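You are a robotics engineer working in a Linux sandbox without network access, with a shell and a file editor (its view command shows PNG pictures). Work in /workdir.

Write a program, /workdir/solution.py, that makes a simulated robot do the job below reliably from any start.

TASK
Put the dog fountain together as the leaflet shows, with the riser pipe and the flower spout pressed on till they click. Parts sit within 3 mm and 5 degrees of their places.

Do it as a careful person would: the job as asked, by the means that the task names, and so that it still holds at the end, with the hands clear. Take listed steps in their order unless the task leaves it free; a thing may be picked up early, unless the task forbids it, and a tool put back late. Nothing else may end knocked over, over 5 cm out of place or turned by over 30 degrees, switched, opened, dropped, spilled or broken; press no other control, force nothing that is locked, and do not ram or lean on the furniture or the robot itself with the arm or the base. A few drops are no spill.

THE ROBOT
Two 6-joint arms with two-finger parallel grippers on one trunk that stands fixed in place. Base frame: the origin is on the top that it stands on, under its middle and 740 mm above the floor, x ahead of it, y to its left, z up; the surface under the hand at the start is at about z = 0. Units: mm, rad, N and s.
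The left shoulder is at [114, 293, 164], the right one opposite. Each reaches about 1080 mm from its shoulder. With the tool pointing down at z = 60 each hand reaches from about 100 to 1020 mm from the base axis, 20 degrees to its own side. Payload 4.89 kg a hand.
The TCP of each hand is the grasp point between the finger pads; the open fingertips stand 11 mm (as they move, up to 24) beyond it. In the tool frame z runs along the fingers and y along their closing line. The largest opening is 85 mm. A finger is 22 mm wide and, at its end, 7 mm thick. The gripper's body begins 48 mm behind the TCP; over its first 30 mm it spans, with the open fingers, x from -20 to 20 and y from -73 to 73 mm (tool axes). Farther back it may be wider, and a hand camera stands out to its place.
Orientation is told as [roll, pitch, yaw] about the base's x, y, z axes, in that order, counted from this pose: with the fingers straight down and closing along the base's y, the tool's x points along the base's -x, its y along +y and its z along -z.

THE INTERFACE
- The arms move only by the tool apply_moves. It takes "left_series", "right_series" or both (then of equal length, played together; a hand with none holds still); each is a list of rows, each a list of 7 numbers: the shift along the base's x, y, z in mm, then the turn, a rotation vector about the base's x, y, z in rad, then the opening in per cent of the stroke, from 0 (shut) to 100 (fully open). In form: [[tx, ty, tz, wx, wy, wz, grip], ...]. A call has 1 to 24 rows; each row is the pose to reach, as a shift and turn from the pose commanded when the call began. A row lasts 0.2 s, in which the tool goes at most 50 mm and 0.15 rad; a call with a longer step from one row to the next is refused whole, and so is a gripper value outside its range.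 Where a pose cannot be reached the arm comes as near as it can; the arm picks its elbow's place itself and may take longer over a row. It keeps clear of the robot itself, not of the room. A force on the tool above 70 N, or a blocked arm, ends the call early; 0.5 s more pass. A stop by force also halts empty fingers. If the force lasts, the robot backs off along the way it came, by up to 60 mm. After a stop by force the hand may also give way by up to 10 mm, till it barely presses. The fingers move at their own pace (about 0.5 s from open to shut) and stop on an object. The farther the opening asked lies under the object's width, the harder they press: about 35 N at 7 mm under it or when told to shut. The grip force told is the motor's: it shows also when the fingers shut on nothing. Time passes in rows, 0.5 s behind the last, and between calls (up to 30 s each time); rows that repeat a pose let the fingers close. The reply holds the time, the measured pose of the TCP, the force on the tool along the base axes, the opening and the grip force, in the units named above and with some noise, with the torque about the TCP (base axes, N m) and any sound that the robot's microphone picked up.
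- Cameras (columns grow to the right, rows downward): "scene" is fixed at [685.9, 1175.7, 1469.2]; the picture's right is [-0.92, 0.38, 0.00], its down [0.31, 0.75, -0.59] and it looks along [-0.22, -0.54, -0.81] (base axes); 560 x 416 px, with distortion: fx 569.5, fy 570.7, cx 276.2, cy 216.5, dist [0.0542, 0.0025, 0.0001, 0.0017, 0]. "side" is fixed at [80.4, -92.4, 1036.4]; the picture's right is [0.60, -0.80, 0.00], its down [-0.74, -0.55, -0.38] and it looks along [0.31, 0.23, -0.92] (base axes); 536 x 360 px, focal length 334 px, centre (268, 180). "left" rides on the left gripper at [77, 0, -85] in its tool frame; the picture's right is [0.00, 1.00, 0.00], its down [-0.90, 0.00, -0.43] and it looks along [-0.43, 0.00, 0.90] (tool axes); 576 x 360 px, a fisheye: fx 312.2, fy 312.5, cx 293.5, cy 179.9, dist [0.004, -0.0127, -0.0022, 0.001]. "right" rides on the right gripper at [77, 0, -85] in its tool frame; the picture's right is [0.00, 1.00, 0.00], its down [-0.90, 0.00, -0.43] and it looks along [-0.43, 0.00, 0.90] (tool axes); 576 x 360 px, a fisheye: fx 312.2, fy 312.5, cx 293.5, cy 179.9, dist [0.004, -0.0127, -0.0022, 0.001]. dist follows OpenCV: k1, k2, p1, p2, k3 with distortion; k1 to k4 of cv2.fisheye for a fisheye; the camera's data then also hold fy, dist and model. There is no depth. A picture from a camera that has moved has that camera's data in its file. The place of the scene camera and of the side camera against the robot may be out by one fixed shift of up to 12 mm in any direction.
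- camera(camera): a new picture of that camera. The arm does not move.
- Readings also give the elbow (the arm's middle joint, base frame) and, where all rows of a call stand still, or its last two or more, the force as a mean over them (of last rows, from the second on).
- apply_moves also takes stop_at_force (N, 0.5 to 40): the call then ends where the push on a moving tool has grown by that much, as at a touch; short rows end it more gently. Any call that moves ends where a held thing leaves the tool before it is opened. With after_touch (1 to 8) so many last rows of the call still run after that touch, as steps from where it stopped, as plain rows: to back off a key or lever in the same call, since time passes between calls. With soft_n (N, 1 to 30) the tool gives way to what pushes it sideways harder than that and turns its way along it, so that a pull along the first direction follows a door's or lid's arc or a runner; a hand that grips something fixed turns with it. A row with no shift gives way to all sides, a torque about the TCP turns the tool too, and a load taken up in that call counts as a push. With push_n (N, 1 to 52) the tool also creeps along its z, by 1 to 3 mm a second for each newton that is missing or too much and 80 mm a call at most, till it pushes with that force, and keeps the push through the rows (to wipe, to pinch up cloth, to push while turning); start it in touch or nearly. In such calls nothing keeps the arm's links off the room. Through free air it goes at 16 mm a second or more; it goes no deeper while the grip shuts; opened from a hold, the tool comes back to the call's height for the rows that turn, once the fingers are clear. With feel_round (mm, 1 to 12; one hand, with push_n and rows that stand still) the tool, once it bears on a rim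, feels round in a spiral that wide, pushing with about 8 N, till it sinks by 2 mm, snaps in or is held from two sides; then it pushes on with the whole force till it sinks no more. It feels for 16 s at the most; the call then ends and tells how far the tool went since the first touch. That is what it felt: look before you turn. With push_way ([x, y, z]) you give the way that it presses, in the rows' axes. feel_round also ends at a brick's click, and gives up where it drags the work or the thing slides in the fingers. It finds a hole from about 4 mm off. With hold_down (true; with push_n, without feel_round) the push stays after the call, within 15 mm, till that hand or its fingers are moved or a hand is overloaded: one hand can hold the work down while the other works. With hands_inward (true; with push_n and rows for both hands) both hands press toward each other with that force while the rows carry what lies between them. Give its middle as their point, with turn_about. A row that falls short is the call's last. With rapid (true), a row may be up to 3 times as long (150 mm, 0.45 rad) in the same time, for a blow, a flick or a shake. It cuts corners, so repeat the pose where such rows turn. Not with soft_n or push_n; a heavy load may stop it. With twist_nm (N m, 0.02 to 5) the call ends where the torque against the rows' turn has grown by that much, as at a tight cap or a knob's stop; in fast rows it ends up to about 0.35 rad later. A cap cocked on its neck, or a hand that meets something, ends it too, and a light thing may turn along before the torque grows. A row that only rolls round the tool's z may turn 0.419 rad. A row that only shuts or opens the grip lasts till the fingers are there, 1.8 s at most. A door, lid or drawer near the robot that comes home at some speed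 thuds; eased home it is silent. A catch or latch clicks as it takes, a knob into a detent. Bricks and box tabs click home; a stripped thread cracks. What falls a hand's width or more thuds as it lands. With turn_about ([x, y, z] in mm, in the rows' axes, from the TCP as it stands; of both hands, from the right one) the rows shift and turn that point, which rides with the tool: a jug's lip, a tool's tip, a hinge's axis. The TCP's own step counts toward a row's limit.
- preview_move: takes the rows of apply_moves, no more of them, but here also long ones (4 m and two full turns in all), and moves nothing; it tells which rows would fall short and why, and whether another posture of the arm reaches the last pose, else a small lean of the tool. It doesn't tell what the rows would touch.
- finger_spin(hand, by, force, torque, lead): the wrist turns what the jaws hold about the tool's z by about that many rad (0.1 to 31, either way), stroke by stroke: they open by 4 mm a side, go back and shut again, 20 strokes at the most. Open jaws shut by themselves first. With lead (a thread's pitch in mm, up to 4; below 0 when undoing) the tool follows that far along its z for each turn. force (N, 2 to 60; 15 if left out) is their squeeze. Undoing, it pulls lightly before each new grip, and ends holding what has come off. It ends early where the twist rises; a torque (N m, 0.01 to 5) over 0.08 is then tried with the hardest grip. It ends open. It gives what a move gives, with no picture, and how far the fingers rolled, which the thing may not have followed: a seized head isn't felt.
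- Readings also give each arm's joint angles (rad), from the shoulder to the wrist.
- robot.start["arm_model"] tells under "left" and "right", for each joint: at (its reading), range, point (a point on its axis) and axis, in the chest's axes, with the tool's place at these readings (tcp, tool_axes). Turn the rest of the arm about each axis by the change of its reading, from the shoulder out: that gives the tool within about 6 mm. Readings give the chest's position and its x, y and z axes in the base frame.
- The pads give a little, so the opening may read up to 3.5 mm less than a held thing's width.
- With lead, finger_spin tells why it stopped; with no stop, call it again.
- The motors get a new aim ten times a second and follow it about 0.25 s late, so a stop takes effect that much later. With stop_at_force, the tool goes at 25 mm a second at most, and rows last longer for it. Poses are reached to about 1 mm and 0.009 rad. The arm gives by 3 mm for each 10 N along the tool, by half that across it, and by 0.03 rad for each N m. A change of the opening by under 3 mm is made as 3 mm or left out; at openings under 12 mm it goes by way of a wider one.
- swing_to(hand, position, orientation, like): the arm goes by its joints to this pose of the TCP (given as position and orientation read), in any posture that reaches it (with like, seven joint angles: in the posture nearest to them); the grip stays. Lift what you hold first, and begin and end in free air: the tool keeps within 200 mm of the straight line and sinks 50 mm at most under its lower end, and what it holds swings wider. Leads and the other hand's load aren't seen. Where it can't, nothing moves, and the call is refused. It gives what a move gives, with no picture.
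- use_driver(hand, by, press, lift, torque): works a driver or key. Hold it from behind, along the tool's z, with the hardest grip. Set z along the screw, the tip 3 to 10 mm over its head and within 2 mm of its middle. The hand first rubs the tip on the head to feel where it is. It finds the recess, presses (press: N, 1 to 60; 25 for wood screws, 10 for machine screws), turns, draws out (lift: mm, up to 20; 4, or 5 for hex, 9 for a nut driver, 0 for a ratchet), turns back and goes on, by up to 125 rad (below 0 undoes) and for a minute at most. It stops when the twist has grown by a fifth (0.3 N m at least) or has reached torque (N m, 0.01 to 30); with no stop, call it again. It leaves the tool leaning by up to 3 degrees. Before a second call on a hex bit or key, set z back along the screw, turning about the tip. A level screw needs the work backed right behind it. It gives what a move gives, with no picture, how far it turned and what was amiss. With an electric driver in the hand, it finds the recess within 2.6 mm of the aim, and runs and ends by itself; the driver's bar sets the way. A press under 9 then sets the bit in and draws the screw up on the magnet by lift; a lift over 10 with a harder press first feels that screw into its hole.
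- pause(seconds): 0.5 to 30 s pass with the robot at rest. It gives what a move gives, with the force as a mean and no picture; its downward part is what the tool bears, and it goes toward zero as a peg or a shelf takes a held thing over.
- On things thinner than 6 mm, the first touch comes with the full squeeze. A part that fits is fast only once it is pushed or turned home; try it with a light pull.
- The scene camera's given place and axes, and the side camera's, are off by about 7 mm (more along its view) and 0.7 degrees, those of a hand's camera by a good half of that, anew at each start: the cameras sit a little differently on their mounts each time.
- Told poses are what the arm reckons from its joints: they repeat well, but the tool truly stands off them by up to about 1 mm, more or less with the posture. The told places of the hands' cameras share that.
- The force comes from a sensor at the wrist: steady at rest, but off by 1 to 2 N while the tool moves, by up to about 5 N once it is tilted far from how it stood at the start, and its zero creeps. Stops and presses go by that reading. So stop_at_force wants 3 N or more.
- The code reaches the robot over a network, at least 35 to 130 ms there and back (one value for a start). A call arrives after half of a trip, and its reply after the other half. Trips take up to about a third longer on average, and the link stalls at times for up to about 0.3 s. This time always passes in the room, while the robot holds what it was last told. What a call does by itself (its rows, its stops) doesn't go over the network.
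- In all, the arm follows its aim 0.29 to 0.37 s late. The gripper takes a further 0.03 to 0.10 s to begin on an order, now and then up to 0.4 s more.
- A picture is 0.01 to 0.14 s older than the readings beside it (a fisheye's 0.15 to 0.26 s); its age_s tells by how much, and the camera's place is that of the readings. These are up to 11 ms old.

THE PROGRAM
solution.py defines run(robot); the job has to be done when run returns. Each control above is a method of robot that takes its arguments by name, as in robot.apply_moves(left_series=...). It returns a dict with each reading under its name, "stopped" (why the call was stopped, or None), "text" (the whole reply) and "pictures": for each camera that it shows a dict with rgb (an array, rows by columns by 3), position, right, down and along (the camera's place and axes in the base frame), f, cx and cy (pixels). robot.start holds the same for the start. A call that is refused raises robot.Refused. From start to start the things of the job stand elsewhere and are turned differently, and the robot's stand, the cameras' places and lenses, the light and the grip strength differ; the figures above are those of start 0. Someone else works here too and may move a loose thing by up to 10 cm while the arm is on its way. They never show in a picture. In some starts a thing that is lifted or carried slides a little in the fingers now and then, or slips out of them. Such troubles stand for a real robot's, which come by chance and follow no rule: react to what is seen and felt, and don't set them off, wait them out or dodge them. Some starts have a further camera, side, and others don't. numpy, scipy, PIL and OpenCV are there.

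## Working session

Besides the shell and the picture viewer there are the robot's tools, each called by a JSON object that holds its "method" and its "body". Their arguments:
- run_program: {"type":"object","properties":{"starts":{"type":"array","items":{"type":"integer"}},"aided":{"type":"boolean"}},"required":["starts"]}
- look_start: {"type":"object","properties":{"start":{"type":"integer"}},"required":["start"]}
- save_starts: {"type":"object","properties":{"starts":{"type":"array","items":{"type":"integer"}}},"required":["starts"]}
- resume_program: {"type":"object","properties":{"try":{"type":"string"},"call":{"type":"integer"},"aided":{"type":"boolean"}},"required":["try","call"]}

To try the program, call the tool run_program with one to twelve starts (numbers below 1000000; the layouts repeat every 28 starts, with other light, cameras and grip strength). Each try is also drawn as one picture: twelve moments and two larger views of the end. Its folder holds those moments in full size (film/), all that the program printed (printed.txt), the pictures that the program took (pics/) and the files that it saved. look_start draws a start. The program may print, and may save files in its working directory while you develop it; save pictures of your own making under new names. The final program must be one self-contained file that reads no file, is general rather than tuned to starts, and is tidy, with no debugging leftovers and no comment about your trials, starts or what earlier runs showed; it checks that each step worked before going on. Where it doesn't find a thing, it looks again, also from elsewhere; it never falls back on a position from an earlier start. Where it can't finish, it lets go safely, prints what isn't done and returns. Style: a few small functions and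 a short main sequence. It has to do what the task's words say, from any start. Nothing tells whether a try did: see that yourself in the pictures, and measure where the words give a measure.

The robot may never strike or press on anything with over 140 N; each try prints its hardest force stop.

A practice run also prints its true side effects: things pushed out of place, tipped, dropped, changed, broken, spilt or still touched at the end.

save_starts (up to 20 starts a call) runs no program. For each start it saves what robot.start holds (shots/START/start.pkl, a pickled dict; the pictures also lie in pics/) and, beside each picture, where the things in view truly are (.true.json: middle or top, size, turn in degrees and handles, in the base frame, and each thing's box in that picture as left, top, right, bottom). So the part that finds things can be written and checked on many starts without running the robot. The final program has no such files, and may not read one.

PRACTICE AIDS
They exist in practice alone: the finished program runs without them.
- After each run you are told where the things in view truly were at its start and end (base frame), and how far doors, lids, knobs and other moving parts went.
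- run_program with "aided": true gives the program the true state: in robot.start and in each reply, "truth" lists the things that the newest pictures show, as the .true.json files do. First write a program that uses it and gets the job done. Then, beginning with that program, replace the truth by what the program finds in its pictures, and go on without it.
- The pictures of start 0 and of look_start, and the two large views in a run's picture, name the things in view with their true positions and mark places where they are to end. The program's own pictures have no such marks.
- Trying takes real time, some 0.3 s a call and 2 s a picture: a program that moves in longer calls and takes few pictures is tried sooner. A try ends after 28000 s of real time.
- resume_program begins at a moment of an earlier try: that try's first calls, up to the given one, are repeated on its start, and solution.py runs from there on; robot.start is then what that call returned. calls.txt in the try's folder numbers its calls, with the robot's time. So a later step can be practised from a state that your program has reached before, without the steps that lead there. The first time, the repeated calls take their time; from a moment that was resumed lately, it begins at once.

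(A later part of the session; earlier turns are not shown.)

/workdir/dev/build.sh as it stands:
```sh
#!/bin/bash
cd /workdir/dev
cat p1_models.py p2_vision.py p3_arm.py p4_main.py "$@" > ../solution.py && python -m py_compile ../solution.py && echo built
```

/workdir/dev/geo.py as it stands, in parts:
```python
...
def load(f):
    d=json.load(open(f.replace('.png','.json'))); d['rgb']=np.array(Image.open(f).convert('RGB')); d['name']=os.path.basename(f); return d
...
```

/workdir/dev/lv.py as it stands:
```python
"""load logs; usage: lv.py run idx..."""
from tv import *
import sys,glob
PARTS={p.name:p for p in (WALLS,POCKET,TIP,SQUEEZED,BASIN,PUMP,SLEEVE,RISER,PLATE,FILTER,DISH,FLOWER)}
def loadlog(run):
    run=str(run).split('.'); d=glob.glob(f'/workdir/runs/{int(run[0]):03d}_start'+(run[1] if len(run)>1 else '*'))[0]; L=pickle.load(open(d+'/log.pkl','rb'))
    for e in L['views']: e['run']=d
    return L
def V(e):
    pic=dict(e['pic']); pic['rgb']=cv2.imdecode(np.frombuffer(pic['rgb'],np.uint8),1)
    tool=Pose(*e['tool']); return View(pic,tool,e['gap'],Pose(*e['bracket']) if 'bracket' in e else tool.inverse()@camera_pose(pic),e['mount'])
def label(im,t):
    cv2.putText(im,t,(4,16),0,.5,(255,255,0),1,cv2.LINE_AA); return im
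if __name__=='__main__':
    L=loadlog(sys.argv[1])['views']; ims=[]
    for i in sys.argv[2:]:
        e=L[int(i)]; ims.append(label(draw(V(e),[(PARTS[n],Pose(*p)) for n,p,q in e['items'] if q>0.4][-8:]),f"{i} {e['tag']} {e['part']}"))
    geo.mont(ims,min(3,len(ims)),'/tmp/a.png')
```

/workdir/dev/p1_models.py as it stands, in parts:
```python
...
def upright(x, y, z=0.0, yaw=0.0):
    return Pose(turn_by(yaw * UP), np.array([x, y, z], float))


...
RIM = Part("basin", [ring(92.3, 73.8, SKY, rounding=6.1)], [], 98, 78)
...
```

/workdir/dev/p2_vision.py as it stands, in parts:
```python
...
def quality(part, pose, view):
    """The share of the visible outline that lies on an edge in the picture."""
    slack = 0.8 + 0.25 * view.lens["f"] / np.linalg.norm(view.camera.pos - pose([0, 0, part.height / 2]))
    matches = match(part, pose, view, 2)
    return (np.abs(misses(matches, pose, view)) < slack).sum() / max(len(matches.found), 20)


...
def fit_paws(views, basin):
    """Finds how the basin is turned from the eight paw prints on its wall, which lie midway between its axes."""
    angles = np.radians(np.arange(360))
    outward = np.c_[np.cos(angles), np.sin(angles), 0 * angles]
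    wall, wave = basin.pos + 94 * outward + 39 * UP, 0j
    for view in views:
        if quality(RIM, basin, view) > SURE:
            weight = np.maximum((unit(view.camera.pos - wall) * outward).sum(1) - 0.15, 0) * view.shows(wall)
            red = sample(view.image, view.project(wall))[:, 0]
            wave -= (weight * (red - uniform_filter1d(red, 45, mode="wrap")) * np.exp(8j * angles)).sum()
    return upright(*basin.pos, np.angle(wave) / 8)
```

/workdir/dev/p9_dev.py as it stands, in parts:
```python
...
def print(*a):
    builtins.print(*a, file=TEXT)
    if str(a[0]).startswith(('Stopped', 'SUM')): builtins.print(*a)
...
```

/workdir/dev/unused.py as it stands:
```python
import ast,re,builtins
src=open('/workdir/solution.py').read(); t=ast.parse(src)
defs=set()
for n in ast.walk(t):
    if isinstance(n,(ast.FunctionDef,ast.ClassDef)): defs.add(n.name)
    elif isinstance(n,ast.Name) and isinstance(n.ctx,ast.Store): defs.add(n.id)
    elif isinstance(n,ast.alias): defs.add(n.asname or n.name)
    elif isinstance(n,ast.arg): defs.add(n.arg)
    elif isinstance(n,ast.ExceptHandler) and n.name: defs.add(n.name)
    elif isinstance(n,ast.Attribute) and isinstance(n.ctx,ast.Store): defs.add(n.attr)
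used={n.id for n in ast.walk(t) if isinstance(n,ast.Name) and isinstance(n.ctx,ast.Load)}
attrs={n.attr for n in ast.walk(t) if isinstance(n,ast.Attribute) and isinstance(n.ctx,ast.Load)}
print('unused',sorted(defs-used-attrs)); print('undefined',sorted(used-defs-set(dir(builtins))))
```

```bash
cd /workdir/dev; sed -i 's/        if quality(RIM, basin, view) > SURE:/        if quality(RIM, basin, view) > 0.35:/' p2_vision.py; cat > t35.py <<'E'
from lv import *
import os,re
E=[]
for d in sorted(sum([glob.glob(f'/workdir/runs/{int(a):03d}_start*') for a in sys.argv[1:]],[])):
    if not os.path.exists(d+'/log.pkl'): continue
    L=pickle.load(open(d+'/log.pkl','rb'))['views']; vs=[]
    m=[l for l in open(d+'/log.txt') if l.startswith('   mount')][-1]
    pos=[float(x) for x in re.findall(r'\[(.*?)\]',m)[1].split()]
    for e in L:
        if e['tag']!='calibrate': continue
        b=[t for t in e['truth'] if 'basin' in t['name']]
        if b: last=b[0]
        if e['tool'][1][2]<300: continue
        e['mount']=[x['mount'] for x in L if x['side']==e['side'] and x['mount'].any()][-1]
        vs.append(V(e))
    basin=upright(*pos); err=np.degrees(fit_paws(vs,basin).yaw)-90-last['yaw']; E.append(err)
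    if len(vs)>4 or abs(err)>1.3: print(d[-11:],round(err,1),[round(float(quality(RIM,basin,v)),2) for v in vs])
print(len(E),np.mean(E),np.std(E))
E
python t35.py 29 39 40 42 43 44 46
```

```text
029_start36 0.4 [0.0, 0.07, 0.95, 0.48, 0.95]
040_start56 -1.2 [0.0, 0.04, 0.95, 0.55, 0.94, 0.9]
042_start56 -0.6 [0.0, 0.02, 1.0, 0.57, 0.73, 0.91]
043_start60 1.3 [0.0, 0.64, 0.43, 0.9]
043_start63 -0.3 [0.0, 0.03, 0.95, 0.52, 0.82]
044_start63 0.2 [0.0, 0.08, 0.94, 0.76, 0.85]
64 0.2777444007166314 0.4677813328337046
```

```bash
cd /workdir/dev; cat > x2.py <<'E'

def take_stock(bench):
    bench.arms[0].robot.apply_moves(left_series=[[0, 0, 500, 0, 0, 0, 100]])
E
./build.sh x2.py
```

```text
built
```

{"method": "run_program", "body": {"starts": [0], "aided": true}}

```text
start 0: the program ran to its end; ended at 6 s after 3 calls; force stops 0; side effects: none; picture: runs/047_start0/film.png
truly, at the start (base frame, mm): fountain basin middle [298.0, 142.0, 39.0], turned -91.0 degrees; cordless pump middle [284.0, 578.0, 21.0], turned -66.0 degrees; foam sleeve middle [403.0, 575.0, 11.0], turned -102.0 degrees; filter plate middle [295.0, 385.0, 11.0], turned -70.0 degrees; carbon filter middle [481.0, 182.0, 9.0], turned 8.0 degrees; carbon filter middle [452.0, -31.0, 9.0], turned 23.0 degrees; drinking dish middle [298.0, -91.0, 11.0], turned -90.0 degrees; riser pipe middle [375.0, -235.0, 33.0], turned 145.0 degrees; flower spout middle [477.0, -250.0, 17.0], turned -145.0 degrees; leaflet middle [639.0, 125.0, 133.0], turned -93.0 degrees; clay flowerpot middle [665.0, 730.0, 44.0], turned 180.0 degrees; clay flowerpot middle [675.0, -410.0, 44.0], turned 180.0 degrees
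truly, at the end (base frame, mm): fountain basin middle [298.0, 142.0, 39.0], turned -91.0 degrees; cordless pump middle [284.0, 578.0, 21.0], turned -66.0 degrees; foam sleeve middle [403.0, 575.0, 11.0], turned -102.0 degrees; filter plate middle [295.0, 385.0, 11.0], turned -70.0 degrees; carbon filter middle [481.0, 182.0, 9.0], turned 8.0 degrees; carbon filter middle [452.0, -31.0, 9.0], turned 23.0 degrees; drinking dish middle [298.0, -91.0, 11.0], turned -90.0 degrees; riser pipe middle [375.0, -235.0, 33.0], turned 145.0 degrees; flower spout middle [477.0, -250.0, 17.0], turned -145.0 degrees; clay flowerpot middle [675.0, -410.0, 44.0], turned 180.0 degrees
Stopped: row 1 steps farther than a row can; nothing moved. Not done: pump, foam sleeve, riser pipe, filter plate, carbon filter, carbon filter, drinking dish, flower spout
```

```bash
cd /workdir/dev; ./build.sh; python unused.py; mkdir -p v48; cp p*.py v48/; cp ../solution.py v48/solution.py; grep -n -i -E "truth|pickle|open\(|debug|trial|print\(" ../solution.py; wc -l ../solution.py; tail -62 ../solution.py
```

```text
built
unused ['_', '__call__', '__init__', '__matmul__', 'run']
undefined []
1158:        print(f"Stopped: {trouble}. Not done:", ", ".join(part.name for part in STEPS[len(bench.done):]))
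1159 ../solution.py
def put_in(bench, load, seat):
    """Sets the part in and lets go. Tells whether it sits there; if it does not, it is in the hand."""
    if not (bring_over(bench, load, seat) and (slip_on if load.part is SLEEVE else lower_in)(load, seat)):
        return False
    load.let_go()
    nudges = [load.arm.aim[3] + np.pi / 4 * turn for turn in (2, 0, 2, 0, 1, -1) if load.part is SLEEVE]
    while not is_seated(load.arm, load.part, seat):
        if load.part.snaps:
            raise Stuck(f"the {load.part.name} has clicked but is not seen in its place")
        if not nudges:
            take_out(load, seat)
            return False
        nudge(load, seat, nudges.pop(0))
    return True


def install(bench, part):
    """Fetches a part and puts it in, beginning anew where it has moved, slipped out or does not sit right."""
    for _ in range(12):
        plan = plan_grasp(bench, part)
        if plan and plan.part.fallen:
            stand_up(bench, part, plan)
            continue
        seat = plan and find_seat(bench, plan)
        load = plan and pick_up(bench, plan)
        if not load:
            continue
        try:
            if put_in(bench, load, seat):
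                return
        except Dropped:
            below = upright(*load.pose.pos[:2], 0, load.pose.yaw)
            load.let_go()
            if apart(below.pos, seat.pos) < 10 and not part.snaps and is_seated(load.arm, part, seat):
                return
            bench.note(part, below)
        finally:
            if load.is_held():
                bench.note(part, set_down(load, load.origin.pos + load.sidestep, load.grasp[3]))
    raise Stuck(f"the {part.name} could not be put in")


def take_stock(bench):
    """Calibrates both cameras, and notes how the basin stands and where the parts lie."""
    for arm in bench.arms:
        arm.travel(arm.lookouts()[0], 340)
    views = [view for arm in reversed(bench.arms) for view in calibrate(bench, arm)]
    bench.fountain = fit_paws(views, bench.fountain)
    for part in sorted(dict.fromkeys(STEPS), key=lambda part: -part.radius):
        bench.survey(part, views)


def run(robot):
    bench = Bench(robot)
    try:
        take_stock(bench)
        for part in STEPS:
            install(bench, part)
            bench.done.append(part)
    except (Stuck, robot.Refused) as trouble:
        print(f"Stopped: {trouble}. Not done:", ", ".join(part.name for part in STEPS[len(bench.done):]))
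    bench.use(None)
```

{"method": "run_program", "body": {"starts": [1001,1002,1003,1004,1005,1006,1007,1008,1009,1010,1011,1012]}}

```text
start 1001: the program ran to its end; ended at 395 s after 241 calls; force stops 0; side effects: none; picture: runs/048_start1001/film.png
truly, at the start (base frame, mm): fountain basin middle [279.0, 138.0, 39.0], turned -88.0 degrees; cordless pump middle [264.0, 584.0, 21.0], turned -75.0 degrees; foam sleeve middle [427.0, 502.0, 11.0], turned -89.0 degrees; filter plate middle [273.0, 387.0, 11.0], turned -83.0 degrees; carbon filter middle [436.0, 291.0, 9.0], turned 29.0 degrees; carbon filter middle [433.0, 154.0, 9.0], turned 2.0 degrees; drinking dish middle [298.0, -90.0, 11.0], turned -92.0 degrees; riser pipe middle [353.0, -244.0, 33.0], turned -151.0 degrees; flower spout middle [456.0, -202.0, 17.0], turned 150.0 degrees; leaflet middle [627.0, 280.0, 133.0], turned -77.0 degrees
truly, at the end (base frame, mm): fountain basin middle [279.0, 138.0, 39.0], turned -88.0 degrees; foam sleeve middle [280.0, 137.0, 26.0], turned -93.0 degrees; filter plate middle [280.0, 138.0, 56.0], turned -87.0 degrees; carbon filter middle [278.0, 190.0, 57.0], turned -87.0 degrees; carbon filter middle [282.0, 85.0, 57.0], turned 93.0 degrees; drinking dish middle [280.0, 138.0, 81.0], turned -64.0 degrees; riser pipe middle [280.0, 138.0, 72.0], turned -124.0 degrees; flower spout middle [280.0, 138.0, 112.0], turned -148.0 degrees; leaflet middle [627.0, 280.0, 133.0], turned -77.0 degrees; clay flowerpot middle [675.0, -410.0, 44.0], turned 180.0 degrees

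start 1002: the program ran to its end; ended at 388 s after 243 calls; force stops 0; side effects: none; picture: runs/048_start1002/film.png
truly, at the start (base frame, mm): fountain basin middle [248.0, 140.0, 39.0], turned -98.0 degrees; cordless pump middle [282.0, 563.0, 21.0], turned -82.0 degrees; foam sleeve middle [483.0, 491.0, 11.0], turned -121.0 degrees; filter plate middle [295.0, 385.0, 11.0], turned -70.0 degrees; carbon filter middle [506.0, 154.0, 9.0], turned 35.0 degrees; carbon filter middle [469.0, 51.0, 9.0], turned 20.0 degrees; drinking dish middle [287.0, -91.0, 11.0], turned -93.0 degrees; riser pipe middle [286.0, -248.0, 33.0], turned 142.0 degrees; flower spout middle [431.0, -271.0, 17.0], turned 148.0 degrees; leaflet middle [662.0, 236.0, 133.0], turned -90.0 degrees; clay flowerpot middle [675.0, -410.0, 44.0], turned 180.0 degrees
truly, at the end (base frame, mm): fountain basin middle [248.0, 140.0, 39.0], turned -98.0 degrees; cordless pump middle [248.0, 140.0, 30.0], turned -141.0 degrees; foam sleeve middle [248.0, 140.0, 26.0], turned -131.0 degrees; filter plate middle [248.0, 140.0, 56.0], turned -98.0 degrees; carbon filter middle [241.0, 88.0, 57.0], turned 83.0 degrees; carbon filter middle [255.0, 191.0, 57.0], turned -97.0 degrees; drinking dish middle [248.0, 140.0, 81.0], turned -65.0 degrees; riser pipe middle [248.0, 140.0, 72.0], turned 171.0 degrees; flower spout middle [248.0, 140.0, 112.0], turned 142.0 degrees; clay flowerpot middle [675.0, -410.0, 44.0], turned 180.0 degrees; leaflet middle [662.0, 236.0, 133.0], turned -90.0 degrees

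start 1003: the program ran to its end; ended at 369 s after 220 calls; force stops 0; side effects: none; picture: runs/048_start1003/film.png
truly, at the start (base frame, mm): fountain basin middle [247.0, 144.0, 39.0], turned -98.0 degrees; cordless pump middle [238.0, 548.0, 21.0], turned -108.0 degrees; foam sleeve middle [335.0, 544.0, 11.0], turned -84.0 degrees; filter plate middle [288.0, 384.0, 11.0], turned -73.0 degrees; carbon filter middle [443.0, 241.0, 9.0], turned 9.0 degrees; carbon filter middle [440.0, -42.0, 9.0], turned -28.0 degrees; drinking dish middle [247.0, -90.0, 11.0], turned -89.0 degrees; riser pipe middle [304.0, -259.0, 33.0], turned 178.0 degrees; flower spout middle [426.0, -273.0, 17.0], turned 179.0 degrees; leaflet middle [595.0, 267.0, 133.0], turned -90.0 degrees; clay flowerpot middle [665.0, 730.0, 44.0], turned 180.0 degrees
truly, at the end (base frame, mm): fountain basin middle [247.0, 144.0, 39.0], turned -98.0 degrees; cordless pump middle [247.0, 145.0, 30.0], turned -143.0 degrees; foam sleeve middle [247.0, 145.0, 26.0], turned -75.0 degrees; filter plate middle [248.0, 145.0, 56.0], turned -101.0 degrees; carbon filter middle [237.0, 93.0, 57.0], turned 79.0 degrees; carbon filter middle [257.0, 196.0, 57.0], turned -101.0 degrees; drinking dish middle [247.0, 145.0, 81.0], turned -61.0 degrees; riser pipe middle [247.0, 145.0, 72.0], turned -178.0 degrees; flower spout middle [247.0, 145.0, 112.0], turned -158.0 degrees; leaflet middle [595.0, 267.0, 133.0], turned -90.0 degrees; clay flowerpot middle [675.0, -410.0, 44.0], turned 180.0 degrees

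start 1004: the program ran to its end; ended at 367 s after 236 calls; force stops 0; side effects: none; picture: runs/048_start1004/film.png
truly, at the start (base frame, mm): fountain basin middle [252.0, 91.0, 39.0], turned -89.0 degrees; cordless pump middle [249.0, 535.0, 21.0], turned -105.0 degrees; foam sleeve middle [473.0, 419.0, 11.0], turned -121.0 degrees; filter plate middle [294.0, 335.0, 11.0], turned -95.0 degrees; carbon filter middle [432.0, 102.0, 9.0], turned 4.0 degrees; carbon filter middle [390.0, -119.0, 9.0], turned 26.0 degrees; drinking dish middle [190.0, -137.0, 11.0], turned -95.0 degrees; riser pipe middle [155.0, -300.0, 33.0], turned 166.0 degrees; flower spout middle [459.0, -289.0, 17.0], turned 179.0 degrees; leaflet middle [637.0, 39.0, 133.0], turned -99.0 degrees
truly, at the end (base frame, mm): fountain basin middle [252.0, 91.0, 39.0], turned -89.0 degrees; cordless pump middle [253.0, 92.0, 30.0], turned -146.0 degrees; foam sleeve middle [253.0, 92.0, 26.0], turned -129.0 degrees; filter plate middle [253.0, 92.0, 56.0], turned -89.0 degrees; carbon filter middle [251.0, 144.0, 57.0], turned -88.0 degrees; carbon filter middle [254.0, 39.0, 57.0], turned 91.0 degrees; drinking dish middle [253.0, 92.0, 81.0], turned -66.0 degrees; riser pipe middle [253.0, 92.0, 72.0], turned 142.0 degrees; flower spout middle [253.0, 92.0, 112.0], turned -149.0 degrees; clay flowerpot middle [675.0, -460.0, 44.0], turned -180.0 degrees

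start 1005: the program ran to its end; ended at 525 s after 239 calls; force stops 0; side effects: none; picture: runs/048_start1005/film.png
truly, at the start (base frame, mm): fountain basin middle [253.0, 150.0, 39.0], turned -92.0 degrees; cordless pump middle [279.0, 534.0, 21.0], turned -88.0 degrees; foam sleeve middle [476.0, 508.0, 11.0], turned -61.0 degrees; filter plate middle [272.0, 377.0, 11.0], turned -78.0 degrees; carbon filter middle [435.0, 182.0, 9.0], turned -36.0 degrees; carbon filter middle [433.0, 5.0, 9.0], turned -19.0 degrees; drinking dish middle [246.0, -80.0, 11.0], turned -97.0 degrees; riser pipe middle [217.0, -225.0, 33.0], turned -149.0 degrees; flower spout middle [411.0, -259.0, 17.0], turned 161.0 degrees; leaflet middle [614.0, 93.0, 133.0], turned -85.0 degrees; clay flowerpot middle [665.0, 730.0, 44.0], turned -180.0 degrees
truly, at the end (base frame, mm): fountain basin middle [253.0, 150.0, 39.0], turned -92.0 degrees; cordless pump middle [254.0, 151.0, 30.0], turned -149.0 degrees; foam sleeve middle [254.0, 150.0, 26.0], turned -73.0 degrees; filter plate middle [254.0, 150.0, 56.0], turned -92.0 degrees; carbon filter middle [253.0, 97.0, 57.0], turned 88.0 degrees; carbon filter middle [255.0, 201.0, 57.0], turned -92.0 degrees; drinking dish middle [254.0, 150.0, 81.0], turned -68.0 degrees; riser pipe middle [254.0, 151.0, 72.0], turned -173.0 degrees; flower spout middle [254.0, 151.0, 112.0], turned -152.0 degrees; clay flowerpot middle [675.0, -410.0, 44.0], turned -180.0 degrees

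start 1006: the program ran to its end; ended at 366 s after 238 calls; force stops 0; side effects: none; picture: runs/048_start1006/film.png
truly, at the start (base frame, mm): fountain basin middle [262.0, 95.0, 39.0], turned -93.0 degrees; cordless pump middle [245.0, 504.0, 21.0], turned -84.0 degrees; foam sleeve middle [404.0, 516.0, 11.0], turned -95.0 degrees; filter plate middle [260.0, 339.0, 11.0], turned -77.0 degrees; carbon filter middle [410.0, 277.0, 9.0], turned -12.0 degrees; carbon filter middle [431.0, -76.0, 9.0], turned 13.0 degrees; drinking dish middle [286.0, -128.0, 11.0], turned -88.0 degrees; riser pipe middle [151.0, -293.0, 33.0], turned -149.0 degrees; flower spout middle [487.0, -191.0, 17.0], turned 145.0 degrees; leaflet middle [597.0, 203.0, 133.0], turned -87.0 degrees
truly, at the end (base frame, mm): fountain basin middle [262.0, 95.0, 39.0], turned -93.0 degrees; foam sleeve middle [262.0, 95.0, 26.0], turned -99.0 degrees; filter plate middle [262.0, 95.0, 56.0], turned -93.0 degrees; carbon filter middle [265.0, 147.0, 57.0], turned -92.0 degrees; carbon filter middle [260.0, 44.0, 57.0], turned 87.0 degrees; drinking dish middle [262.0, 96.0, 81.0], turned -60.0 degrees; riser pipe middle [262.0, 96.0, 72.0], turned -173.0 degrees; flower spout middle [262.0, 96.0, 112.0], turned 147.0 degrees; leaflet middle [597.0, 203.0, 133.0], turned -87.0 degrees; clay flowerpot middle [675.0, -460.0, 44.0], turned 180.0 degrees

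start 1007: the program ran to its end; ended at 359 s after 223 calls; force stops 0; side effects: none; picture: runs/048_start1007/film.png
truly, at the start (base frame, mm): fountain basin middle [260.0, 134.0, 39.0], turned -95.0 degrees; cordless pump middle [281.0, 570.0, 21.0], turned -74.0 degrees; foam sleeve middle [426.0, 525.0, 11.0], turned -98.0 degrees; filter plate middle [264.0, 391.0, 11.0], turned -78.0 degrees; carbon filter middle [423.0, 216.0, 9.0], turned -19.0 degrees; carbon filter middle [438.0, 77.0, 9.0], turned -4.0 degrees; drinking dish middle [299.0, -92.0, 11.0], turned -87.0 degrees; riser pipe middle [346.0, -233.0, 33.0], turned -163.0 degrees; flower spout middle [461.0, -246.0, 17.0], turned -172.0 degrees; clay flowerpot middle [665.0, 730.0, 44.0], turned 180.0 degrees; leaflet middle [623.0, 222.0, 133.0], turned -103.0 degrees; clay flowerpot middle [675.0, -410.0, 44.0], turned 180.0 degrees
truly, at the end (base frame, mm): fountain basin middle [260.0, 134.0, 39.0], turned -95.0 degrees; filter plate middle [260.0, 135.0, 56.0], turned -94.0 degrees; carbon filter middle [257.0, 83.0, 57.0], turned 87.0 degrees; carbon filter middle [263.0, 187.0, 57.0], turned -93.0 degrees; drinking dish middle [260.0, 135.0, 81.0], turned -58.0 degrees; riser pipe middle [260.0, 135.0, 72.0], turned -133.0 degrees; flower spout middle [260.0, 135.0, 112.0], turned -154.0 degrees; leaflet middle [623.0, 222.0, 133.0], turned -103.0 degrees; clay flowerpot middle [675.0, -410.0, 44.0], turned 180.0 degrees

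start 1008: the program ran to its end; ended at 504 s after 288 calls; force stops 0; side effects: none; picture: runs/048_start1008/film.png
truly, at the start (base frame, mm): fountain basin middle [298.0, 142.0, 39.0], turned -91.0 degrees; cordless pump middle [284.0, 578.0, 21.0], turned -66.0 degrees; foam sleeve middle [403.0, 575.0, 11.0], turned -102.0 degrees; filter plate middle [295.0, 385.0, 11.0], turned -70.0 degrees; carbon filter middle [481.0, 182.0, 9.0], turned 8.0 degrees; carbon filter middle [452.0, -31.0, 9.0], turned 23.0 degrees; drinking dish middle [298.0, -91.0, 11.0], turned -90.0 degrees; riser pipe middle [375.0, -235.0, 33.0], turned 145.0 degrees; flower spout middle [477.0, -250.0, 17.0], turned -145.0 degrees; leaflet middle [639.0, 125.0, 133.0], turned -93.0 degrees; clay flowerpot middle [675.0, -410.0, 44.0], turned 180.0 degrees
truly, at the end (base frame, mm): fountain basin middle [298.0, 142.0, 39.0], turned -91.0 degrees; cordless pump middle [298.0, 142.0, 30.0], turned -118.0 degrees; foam sleeve middle [298.0, 141.0, 26.0], turned -110.0 degrees; filter plate middle [298.0, 141.0, 56.0], turned -90.0 degrees; carbon filter middle [298.0, 89.0, 57.0], turned 91.0 degrees; carbon filter middle [298.0, 193.0, 57.0], turned -90.0 degrees; drinking dish middle [298.0, 141.0, 81.0], turned -61.0 degrees; riser pipe middle [298.0, 142.0, 72.0], turned 175.0 degrees; flower spout middle [298.0, 142.0, 112.0], turned -150.0 degrees; clay flowerpot middle [675.0, -410.0, 44.0], turned 180.0 degrees

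start 1009: the program ran to its end; ended at 441 s after 265 calls; force stops 0; side effects: none; picture: runs/048_start1009/film.png
truly, at the start (base frame, mm): fountain basin middle [254.0, 143.0, 39.0], turned -99.0 degrees; cordless pump middle [267.0, 536.0, 21.0], turned -119.0 degrees; foam sleeve middle [427.0, 553.0, 11.0], turned -55.0 degrees; filter plate middle [274.0, 384.0, 11.0], turned -78.0 degrees; carbon filter middle [452.0, 315.0, 9.0], turned -1.0 degrees; carbon filter middle [430.0, -42.0, 9.0], turned -14.0 degrees; drinking dish middle [266.0, -98.0, 11.0], turned -90.0 degrees; riser pipe middle [327.0, -280.0, 33.0], turned 151.0 degrees; flower spout middle [399.0, -278.0, 17.0], turned 152.0 degrees; leaflet middle [626.0, 215.0, 133.0], turned -95.0 degrees
truly, at the end (base frame, mm): fountain basin middle [254.0, 143.0, 39.0], turned -99.0 degrees; cordless pump middle [253.0, 143.0, 30.0], turned -172.0 degrees; foam sleeve middle [253.0, 143.0, 26.0], turned -46.0 degrees; filter plate middle [253.0, 143.0, 56.0], turned -99.0 degrees; carbon filter middle [245.0, 92.0, 57.0], turned 82.0 degrees; carbon filter middle [261.0, 194.0, 57.0], turned -98.0 degrees; drinking dish middle [254.0, 143.0, 81.0], turned -61.0 degrees; riser pipe middle [253.0, 143.0, 72.0], turned -177.0 degrees; flower spout middle [253.0, 143.0, 112.0], turned -159.0 degrees; clay flowerpot middle [675.0, -410.0, 44.0], turned 180.0 degrees; leaflet middle [626.0, 215.0, 133.0], turned -95.0 degrees

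start 1010: the program ran to its end; ended at 537 s after 287 calls; force stops 0; side effects: none; picture: runs/048_start1010/film.png
truly, at the start (base frame, mm): fountain basin middle [276.0, 143.0, 39.0], turned -84.0 degrees; cordless pump middle [195.0, 557.0, 21.0], turned -75.0 degrees; foam sleeve middle [442.0, 517.0, 11.0], turned -78.0 degrees; filter plate middle [273.0, 382.0, 11.0], turned -94.0 degrees; carbon filter middle [449.0, 258.0, 9.0], turned -7.0 degrees; carbon filter middle [491.0, 148.0, 9.0], turned 2.0 degrees; drinking dish middle [259.0, -87.0, 11.0], turned -86.0 degrees; riser pipe middle [236.0, -270.0, 33.0], turned -147.0 degrees; flower spout middle [443.0, -220.0, 17.0], turned 161.0 degrees; leaflet middle [639.0, 145.0, 133.0], turned -89.0 degrees; clay flowerpot middle [675.0, -410.0, 44.0], turned 180.0 degrees
truly, at the end (base frame, mm): fountain basin middle [368.0, 143.0, 39.0], turned -85.0 degrees; cordless pump middle [367.0, 143.0, 30.0], turned -137.0 degrees; foam sleeve middle [367.0, 143.0, 26.0], turned -77.0 degrees; filter plate middle [367.0, 143.0, 56.0], turned -85.0 degrees; carbon filter middle [371.0, 92.0, 57.0], turned 95.0 degrees; carbon filter middle [491.0, 148.0, 9.0], turned 2.0 degrees; drinking dish middle [259.0, -87.0, 11.0], turned -86.0 degrees; riser pipe middle [367.0, 143.0, 72.0], turned -153.0 degrees; flower spout middle [443.0, -220.0, 17.0], turned 161.0 degrees; clay flowerpot middle [675.0, -410.0, 44.0], turned 180.0 degrees
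Stopped: the carbon filter could not be put in. Not done: carbon filter, drinking dish, flower spout

start 1011: the program ran to its end; ended at 365 s after 227 calls; force stops 0; side effects: none; picture: runs/048_start1011/film.png
truly, at the start (base frame, mm): fountain basin middle [254.0, 129.0, 39.0], turned -89.0 degrees; cordless pump middle [228.0, 553.0, 21.0], turned -86.0 degrees; foam sleeve middle [450.0, 507.0, 11.0], turned -83.0 degrees; filter plate middle [269.0, 386.0, 11.0], turned -74.0 degrees; carbon filter middle [432.0, 278.0, 9.0], turned -4.0 degrees; carbon filter middle [413.0, 86.0, 9.0], turned -21.0 degrees; drinking dish middle [274.0, -94.0, 11.0], turned -95.0 degrees; riser pipe middle [207.0, -247.0, 33.0], turned 146.0 degrees; flower spout middle [384.0, -262.0, 17.0], turned 178.0 degrees; leaflet middle [628.0, 244.0, 133.0], turned -99.0 degrees; clay flowerpot middle [665.0, 730.0, 44.0], turned 180.0 degrees
truly, at the end (base frame, mm): fountain basin middle [254.0, 129.0, 39.0], turned -89.0 degrees; cordless pump middle [254.0, 129.0, 30.0], turned -133.0 degrees; foam sleeve middle [253.0, 129.0, 26.0], turned -75.0 degrees; filter plate middle [254.0, 129.0, 56.0], turned -89.0 degrees; carbon filter middle [253.0, 181.0, 57.0], turned -89.0 degrees; carbon filter middle [254.0, 77.0, 57.0], turned 91.0 degrees; drinking dish middle [253.0, 129.0, 81.0], turned -67.0 degrees; riser pipe middle [254.0, 129.0, 72.0], turned 123.0 degrees; flower spout middle [254.0, 129.0, 112.0], turned -148.0 degrees; leaflet middle [628.0, 244.0, 133.0], turned -99.0 degrees; clay flowerpot middle [675.0, -410.0, 44.0], turned 180.0 degrees

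start 1012: the program ran to its end; ended at 379 s after 231 calls; force stops 0; side effects: none; picture: runs/048_start1012/film.png
truly, at the start (base frame, mm): fountain basin middle [284.0, 143.0, 39.0], turned -94.0 degrees; cordless pump middle [154.0, 560.0, 21.0], turned -112.0 degrees; foam sleeve middle [361.0, 561.0, 11.0], turned -80.0 degrees; filter plate middle [295.0, 385.0, 11.0], turned -70.0 degrees; carbon filter middle [452.0, 325.0, 9.0], turned 10.0 degrees; carbon filter middle [446.0, 83.0, 9.0], turned -18.0 degrees; drinking dish middle [273.0, -92.0, 11.0], turned -89.0 degrees; riser pipe middle [275.0, -251.0, 33.0], turned 149.0 degrees; flower spout middle [440.0, -269.0, 17.0], turned -169.0 degrees; leaflet middle [618.0, 110.0, 133.0], turned -83.0 degrees; clay flowerpot middle [665.0, 730.0, 44.0], turned -180.0 degrees
truly, at the end (base frame, mm): fountain basin middle [284.0, 143.0, 39.0], turned -94.0 degrees; cordless pump middle [285.0, 143.0, 30.0], turned -179.0 degrees; foam sleeve middle [285.0, 143.0, 26.0], turned -81.0 degrees; filter plate middle [285.0, 143.0, 56.0], turned -94.0 degrees; carbon filter middle [288.0, 196.0, 57.0], turned -93.0 degrees; carbon filter middle [282.0, 91.0, 57.0], turned 87.0 degrees; drinking dish middle [285.0, 143.0, 81.0], turned -60.0 degrees; riser pipe middle [285.0, 143.0, 72.0], turned 142.0 degrees; flower spout middle [285.0, 143.0, 112.0], turned -155.0 degrees; clay flowerpot middle [675.0, -410.0, 44.0], turned -180.0 degrees
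```

View /workdir/runs/048_start1010/film.png

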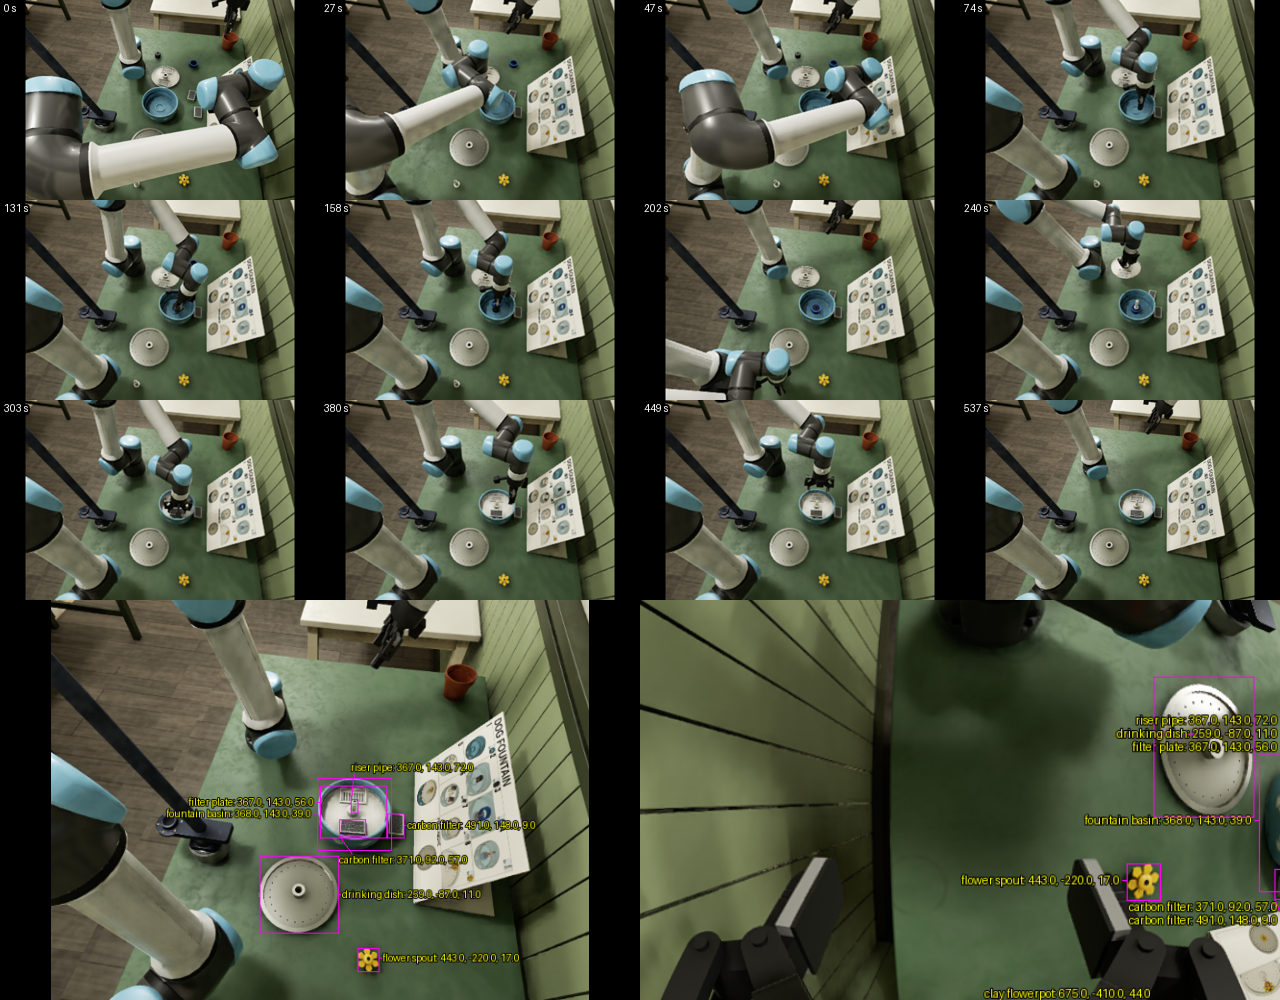

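```bash
cd /workdir/runs/048_start1010; cat printed.txt | head; tail -110 calls.txt | awk '{printf "%s:%s:%s  ", $1,$2,substr($4,1,4)}'; echo; ls pics/*.png | tail -32 | xargs -n1 basename | tr '\n' ' '; cat pics/$(ls pics | grep json | tail -1)
```

```text
Stopped: the carbon filter could not be put in. Not done: carbon filter, drinking dish, flower spout
178:293.5:appl  179:293.6:came  180:295.1:appl  181:296.8:appl  182:300.6:appl  183:300.7:came  184:302.6:appl  185:302.7:came  186:304.2:appl  187:306.1:appl  188:307.6:appl  189:309.1:appl  190:310.6:appl  191:310.6:came  192:311.1:prev  193:311.2:prev  194:314.7:appl  195:318.0:appl  196:318.0:came  197:322.2:appl  198:322.3:came  199:327.9:appl  200:328.0:came  201:333.1:prev  202:333.1:prev  203:336.8:appl  204:336.9:came  205:341.1:appl  206:341.1:came  207:346.8:appl  208:346.8:came  209:352.2:prev  210:352.3:prev  211:356.0:appl  212:356.0:came  213:360.2:appl  214:360.3:came  215:366.1:appl  216:366.1:came  217:371.6:prev  218:371.6:prev  219:375.3:appl  220:375.4:came  221:379.6:appl  222:379.6:came  223:385.1:appl  224:385.2:came  225:390.2:prev  226:390.2:prev  227:393.9:appl  228:394.0:came  229:398.2:appl  230:398.2:came  231:403.5:appl  232:403.5:came  233:408.3:prev  234:408.4:prev  235:412.1:appl  236:412.1:came  237:416.3:appl  238:416.3:came  239:421.7:appl  240:421.8:came  241:426.6:prev  242:426.6:prev  243:430.3:appl  244:430.5:came  245:434.7:appl  246:434.8:came  247:440.4:appl  248:440.4:came  249:445.3:prev  250:445.3:prev  251:449.0:appl  252:449.1:came  253:453.3:appl  254:453.3:came  255:458.9:appl  256:458.9:came  257:463.8:prev  258:463.8:prev  259:467.5:appl  260:467.6:came  261:471.7:appl  262:472.0:came  263:477.7:appl  264:477.7:came  265:483.1:prev  266:483.1:prev  267:486.8:appl  268:486.9:came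  269:491.2:appl  270:491.2:came  271:497.1:appl  272:497.1:came  273:502.5:prev  274:502.6:prev  275:506.3:appl  276:506.3:came  277:510.5:appl  278:510.6:came  279:516.2:appl  280:516.3:came  281:521.5:prev  282:521.5:prev  283:525.2:appl  284:525.2:came  285:529.5:appl  286:529.6:came  287:537.1:appl  
234_left.png 237_left.png 239_left.png 243_left.png 246_left.png 248_left.png 252_left.png 255_left.png 257_left.png 261_left.png 263_left.png 266_left.png 270_left.png 272_left.png 274_left.png 279_left.png 281_left.png 283_left.png 287_left.png 290_left.png 292_left.png 296_left.png 298_left.png 301_left.png 305_left.png 307_left.png 309_left.png 314_left.png 316_left.png 318_left.png 322_left.png 324_left.png {"position": [353.2, 149.3, 248.7], "right": [0.0023, 1.0, -0.0062], "down": [0.9013, 0.0007, 0.4331], "along": [0.4331, -0.0065, -0.9013], "f": 312.2, "cx": 293.5, "cy": 179.9, "fy": 312.5, "dist": [0.004, -0.0127, -0.0022, 0.001], "model": "fisheye", "age_s": 0.177}
```

```bash
cd /workdir/dev; cat > pv.py <<'E'
"""pv.py RUN_DIR n0 n1 : montage of the program's pictures"""
import sys,glob
from PIL import Image,ImageDraw
fs=sorted(glob.glob(f'/workdir/runs/{sys.argv[1]}/pics/*.png')); fs=[f for f in fs if '/000_' not in f]
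fs=fs[int(sys.argv[2]):(int(sys.argv[3]) or None)]
W=min(5,len(fs)); M=Image.new('RGB',(320*W,200*((len(fs)+W-1)//W)))
for i,f in enumerate(fs):
    m=Image.open(f).rotate(180).resize((320,200)); ImageDraw.Draw(m).text((3,3),f.split('/')[-1],fill='yellow'); M.paste(m,(320*(i%W),200*(i//W)))
M.save(sys.argv[4] if len(sys.argv)>4 else '/tmp/a.png')
E
python pv.py 048_start1010 -5 0; python pv.py 048_start1005 -20 0 /tmp/b.png;  python pv.py 048_start1008 -25 0 /tmp/c.png
for s in 1005 1008; do awk '{if ($2-p>9) print FILENAME, $0, $2-p; p=$2}' ../runs/048_start$s/calls.txt; done
```

```text
../runs/048_start1005/calls.txt 34 82.2 s preview_move 30.1
../runs/048_start1005/calls.txt 90 190.3 s camera 28.4
../runs/048_start1005/calls.txt 91 223.1 s apply_moves 32.8
../runs/048_start1005/calls.txt 93 254.6 s apply_moves 31.4
../runs/048_start1005/calls.txt 96 287.3 s apply_moves 29.9
../runs/048_start1005/calls.txt 99 319.8 s apply_moves 29.4
../runs/048_start1008/calls.txt 34 84.3 s preview_move 30.1
../runs/048_start1008/calls.txt 240 423.8 s preview_move 9.2
```

View /tmp/a.png

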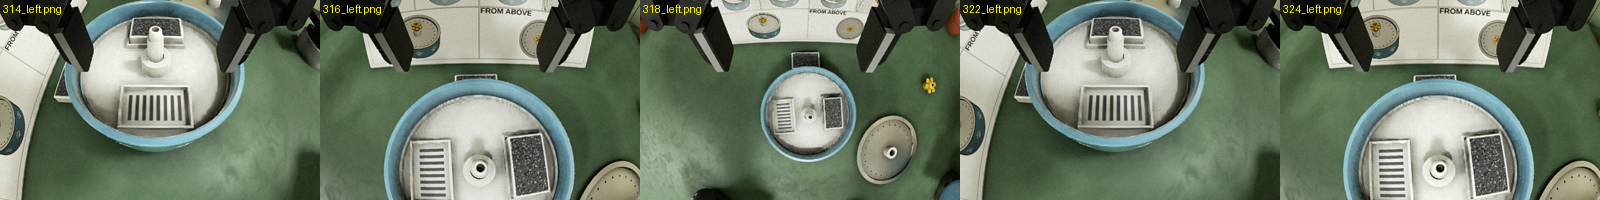

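```bash
cd /workdir/dev; python pv.py 048_start1005 26 41 /tmp/b.png; sed -n 86,104p ../runs/048_start1005/calls.txt | tr '\n' ';'
```

```text
86 158.4 s apply_moves;87 158.5 s camera;88 161.8 s apply_moves;89 161.9 s camera;90 190.3 s camera;91 223.1 s apply_moves;92 223.2 s camera;93 254.6 s apply_moves;94 257.3 s apply_moves;95 257.4 s camera;96 287.3 s apply_moves;97 290.3 s apply_moves;98 290.4 s camera;99 319.8 s apply_moves;100 322.9 s apply_moves;101 322.9 s camera;102 323.4 s preview_move;103 323.5 s preview_move;104 326.0 s apply_moves;
```

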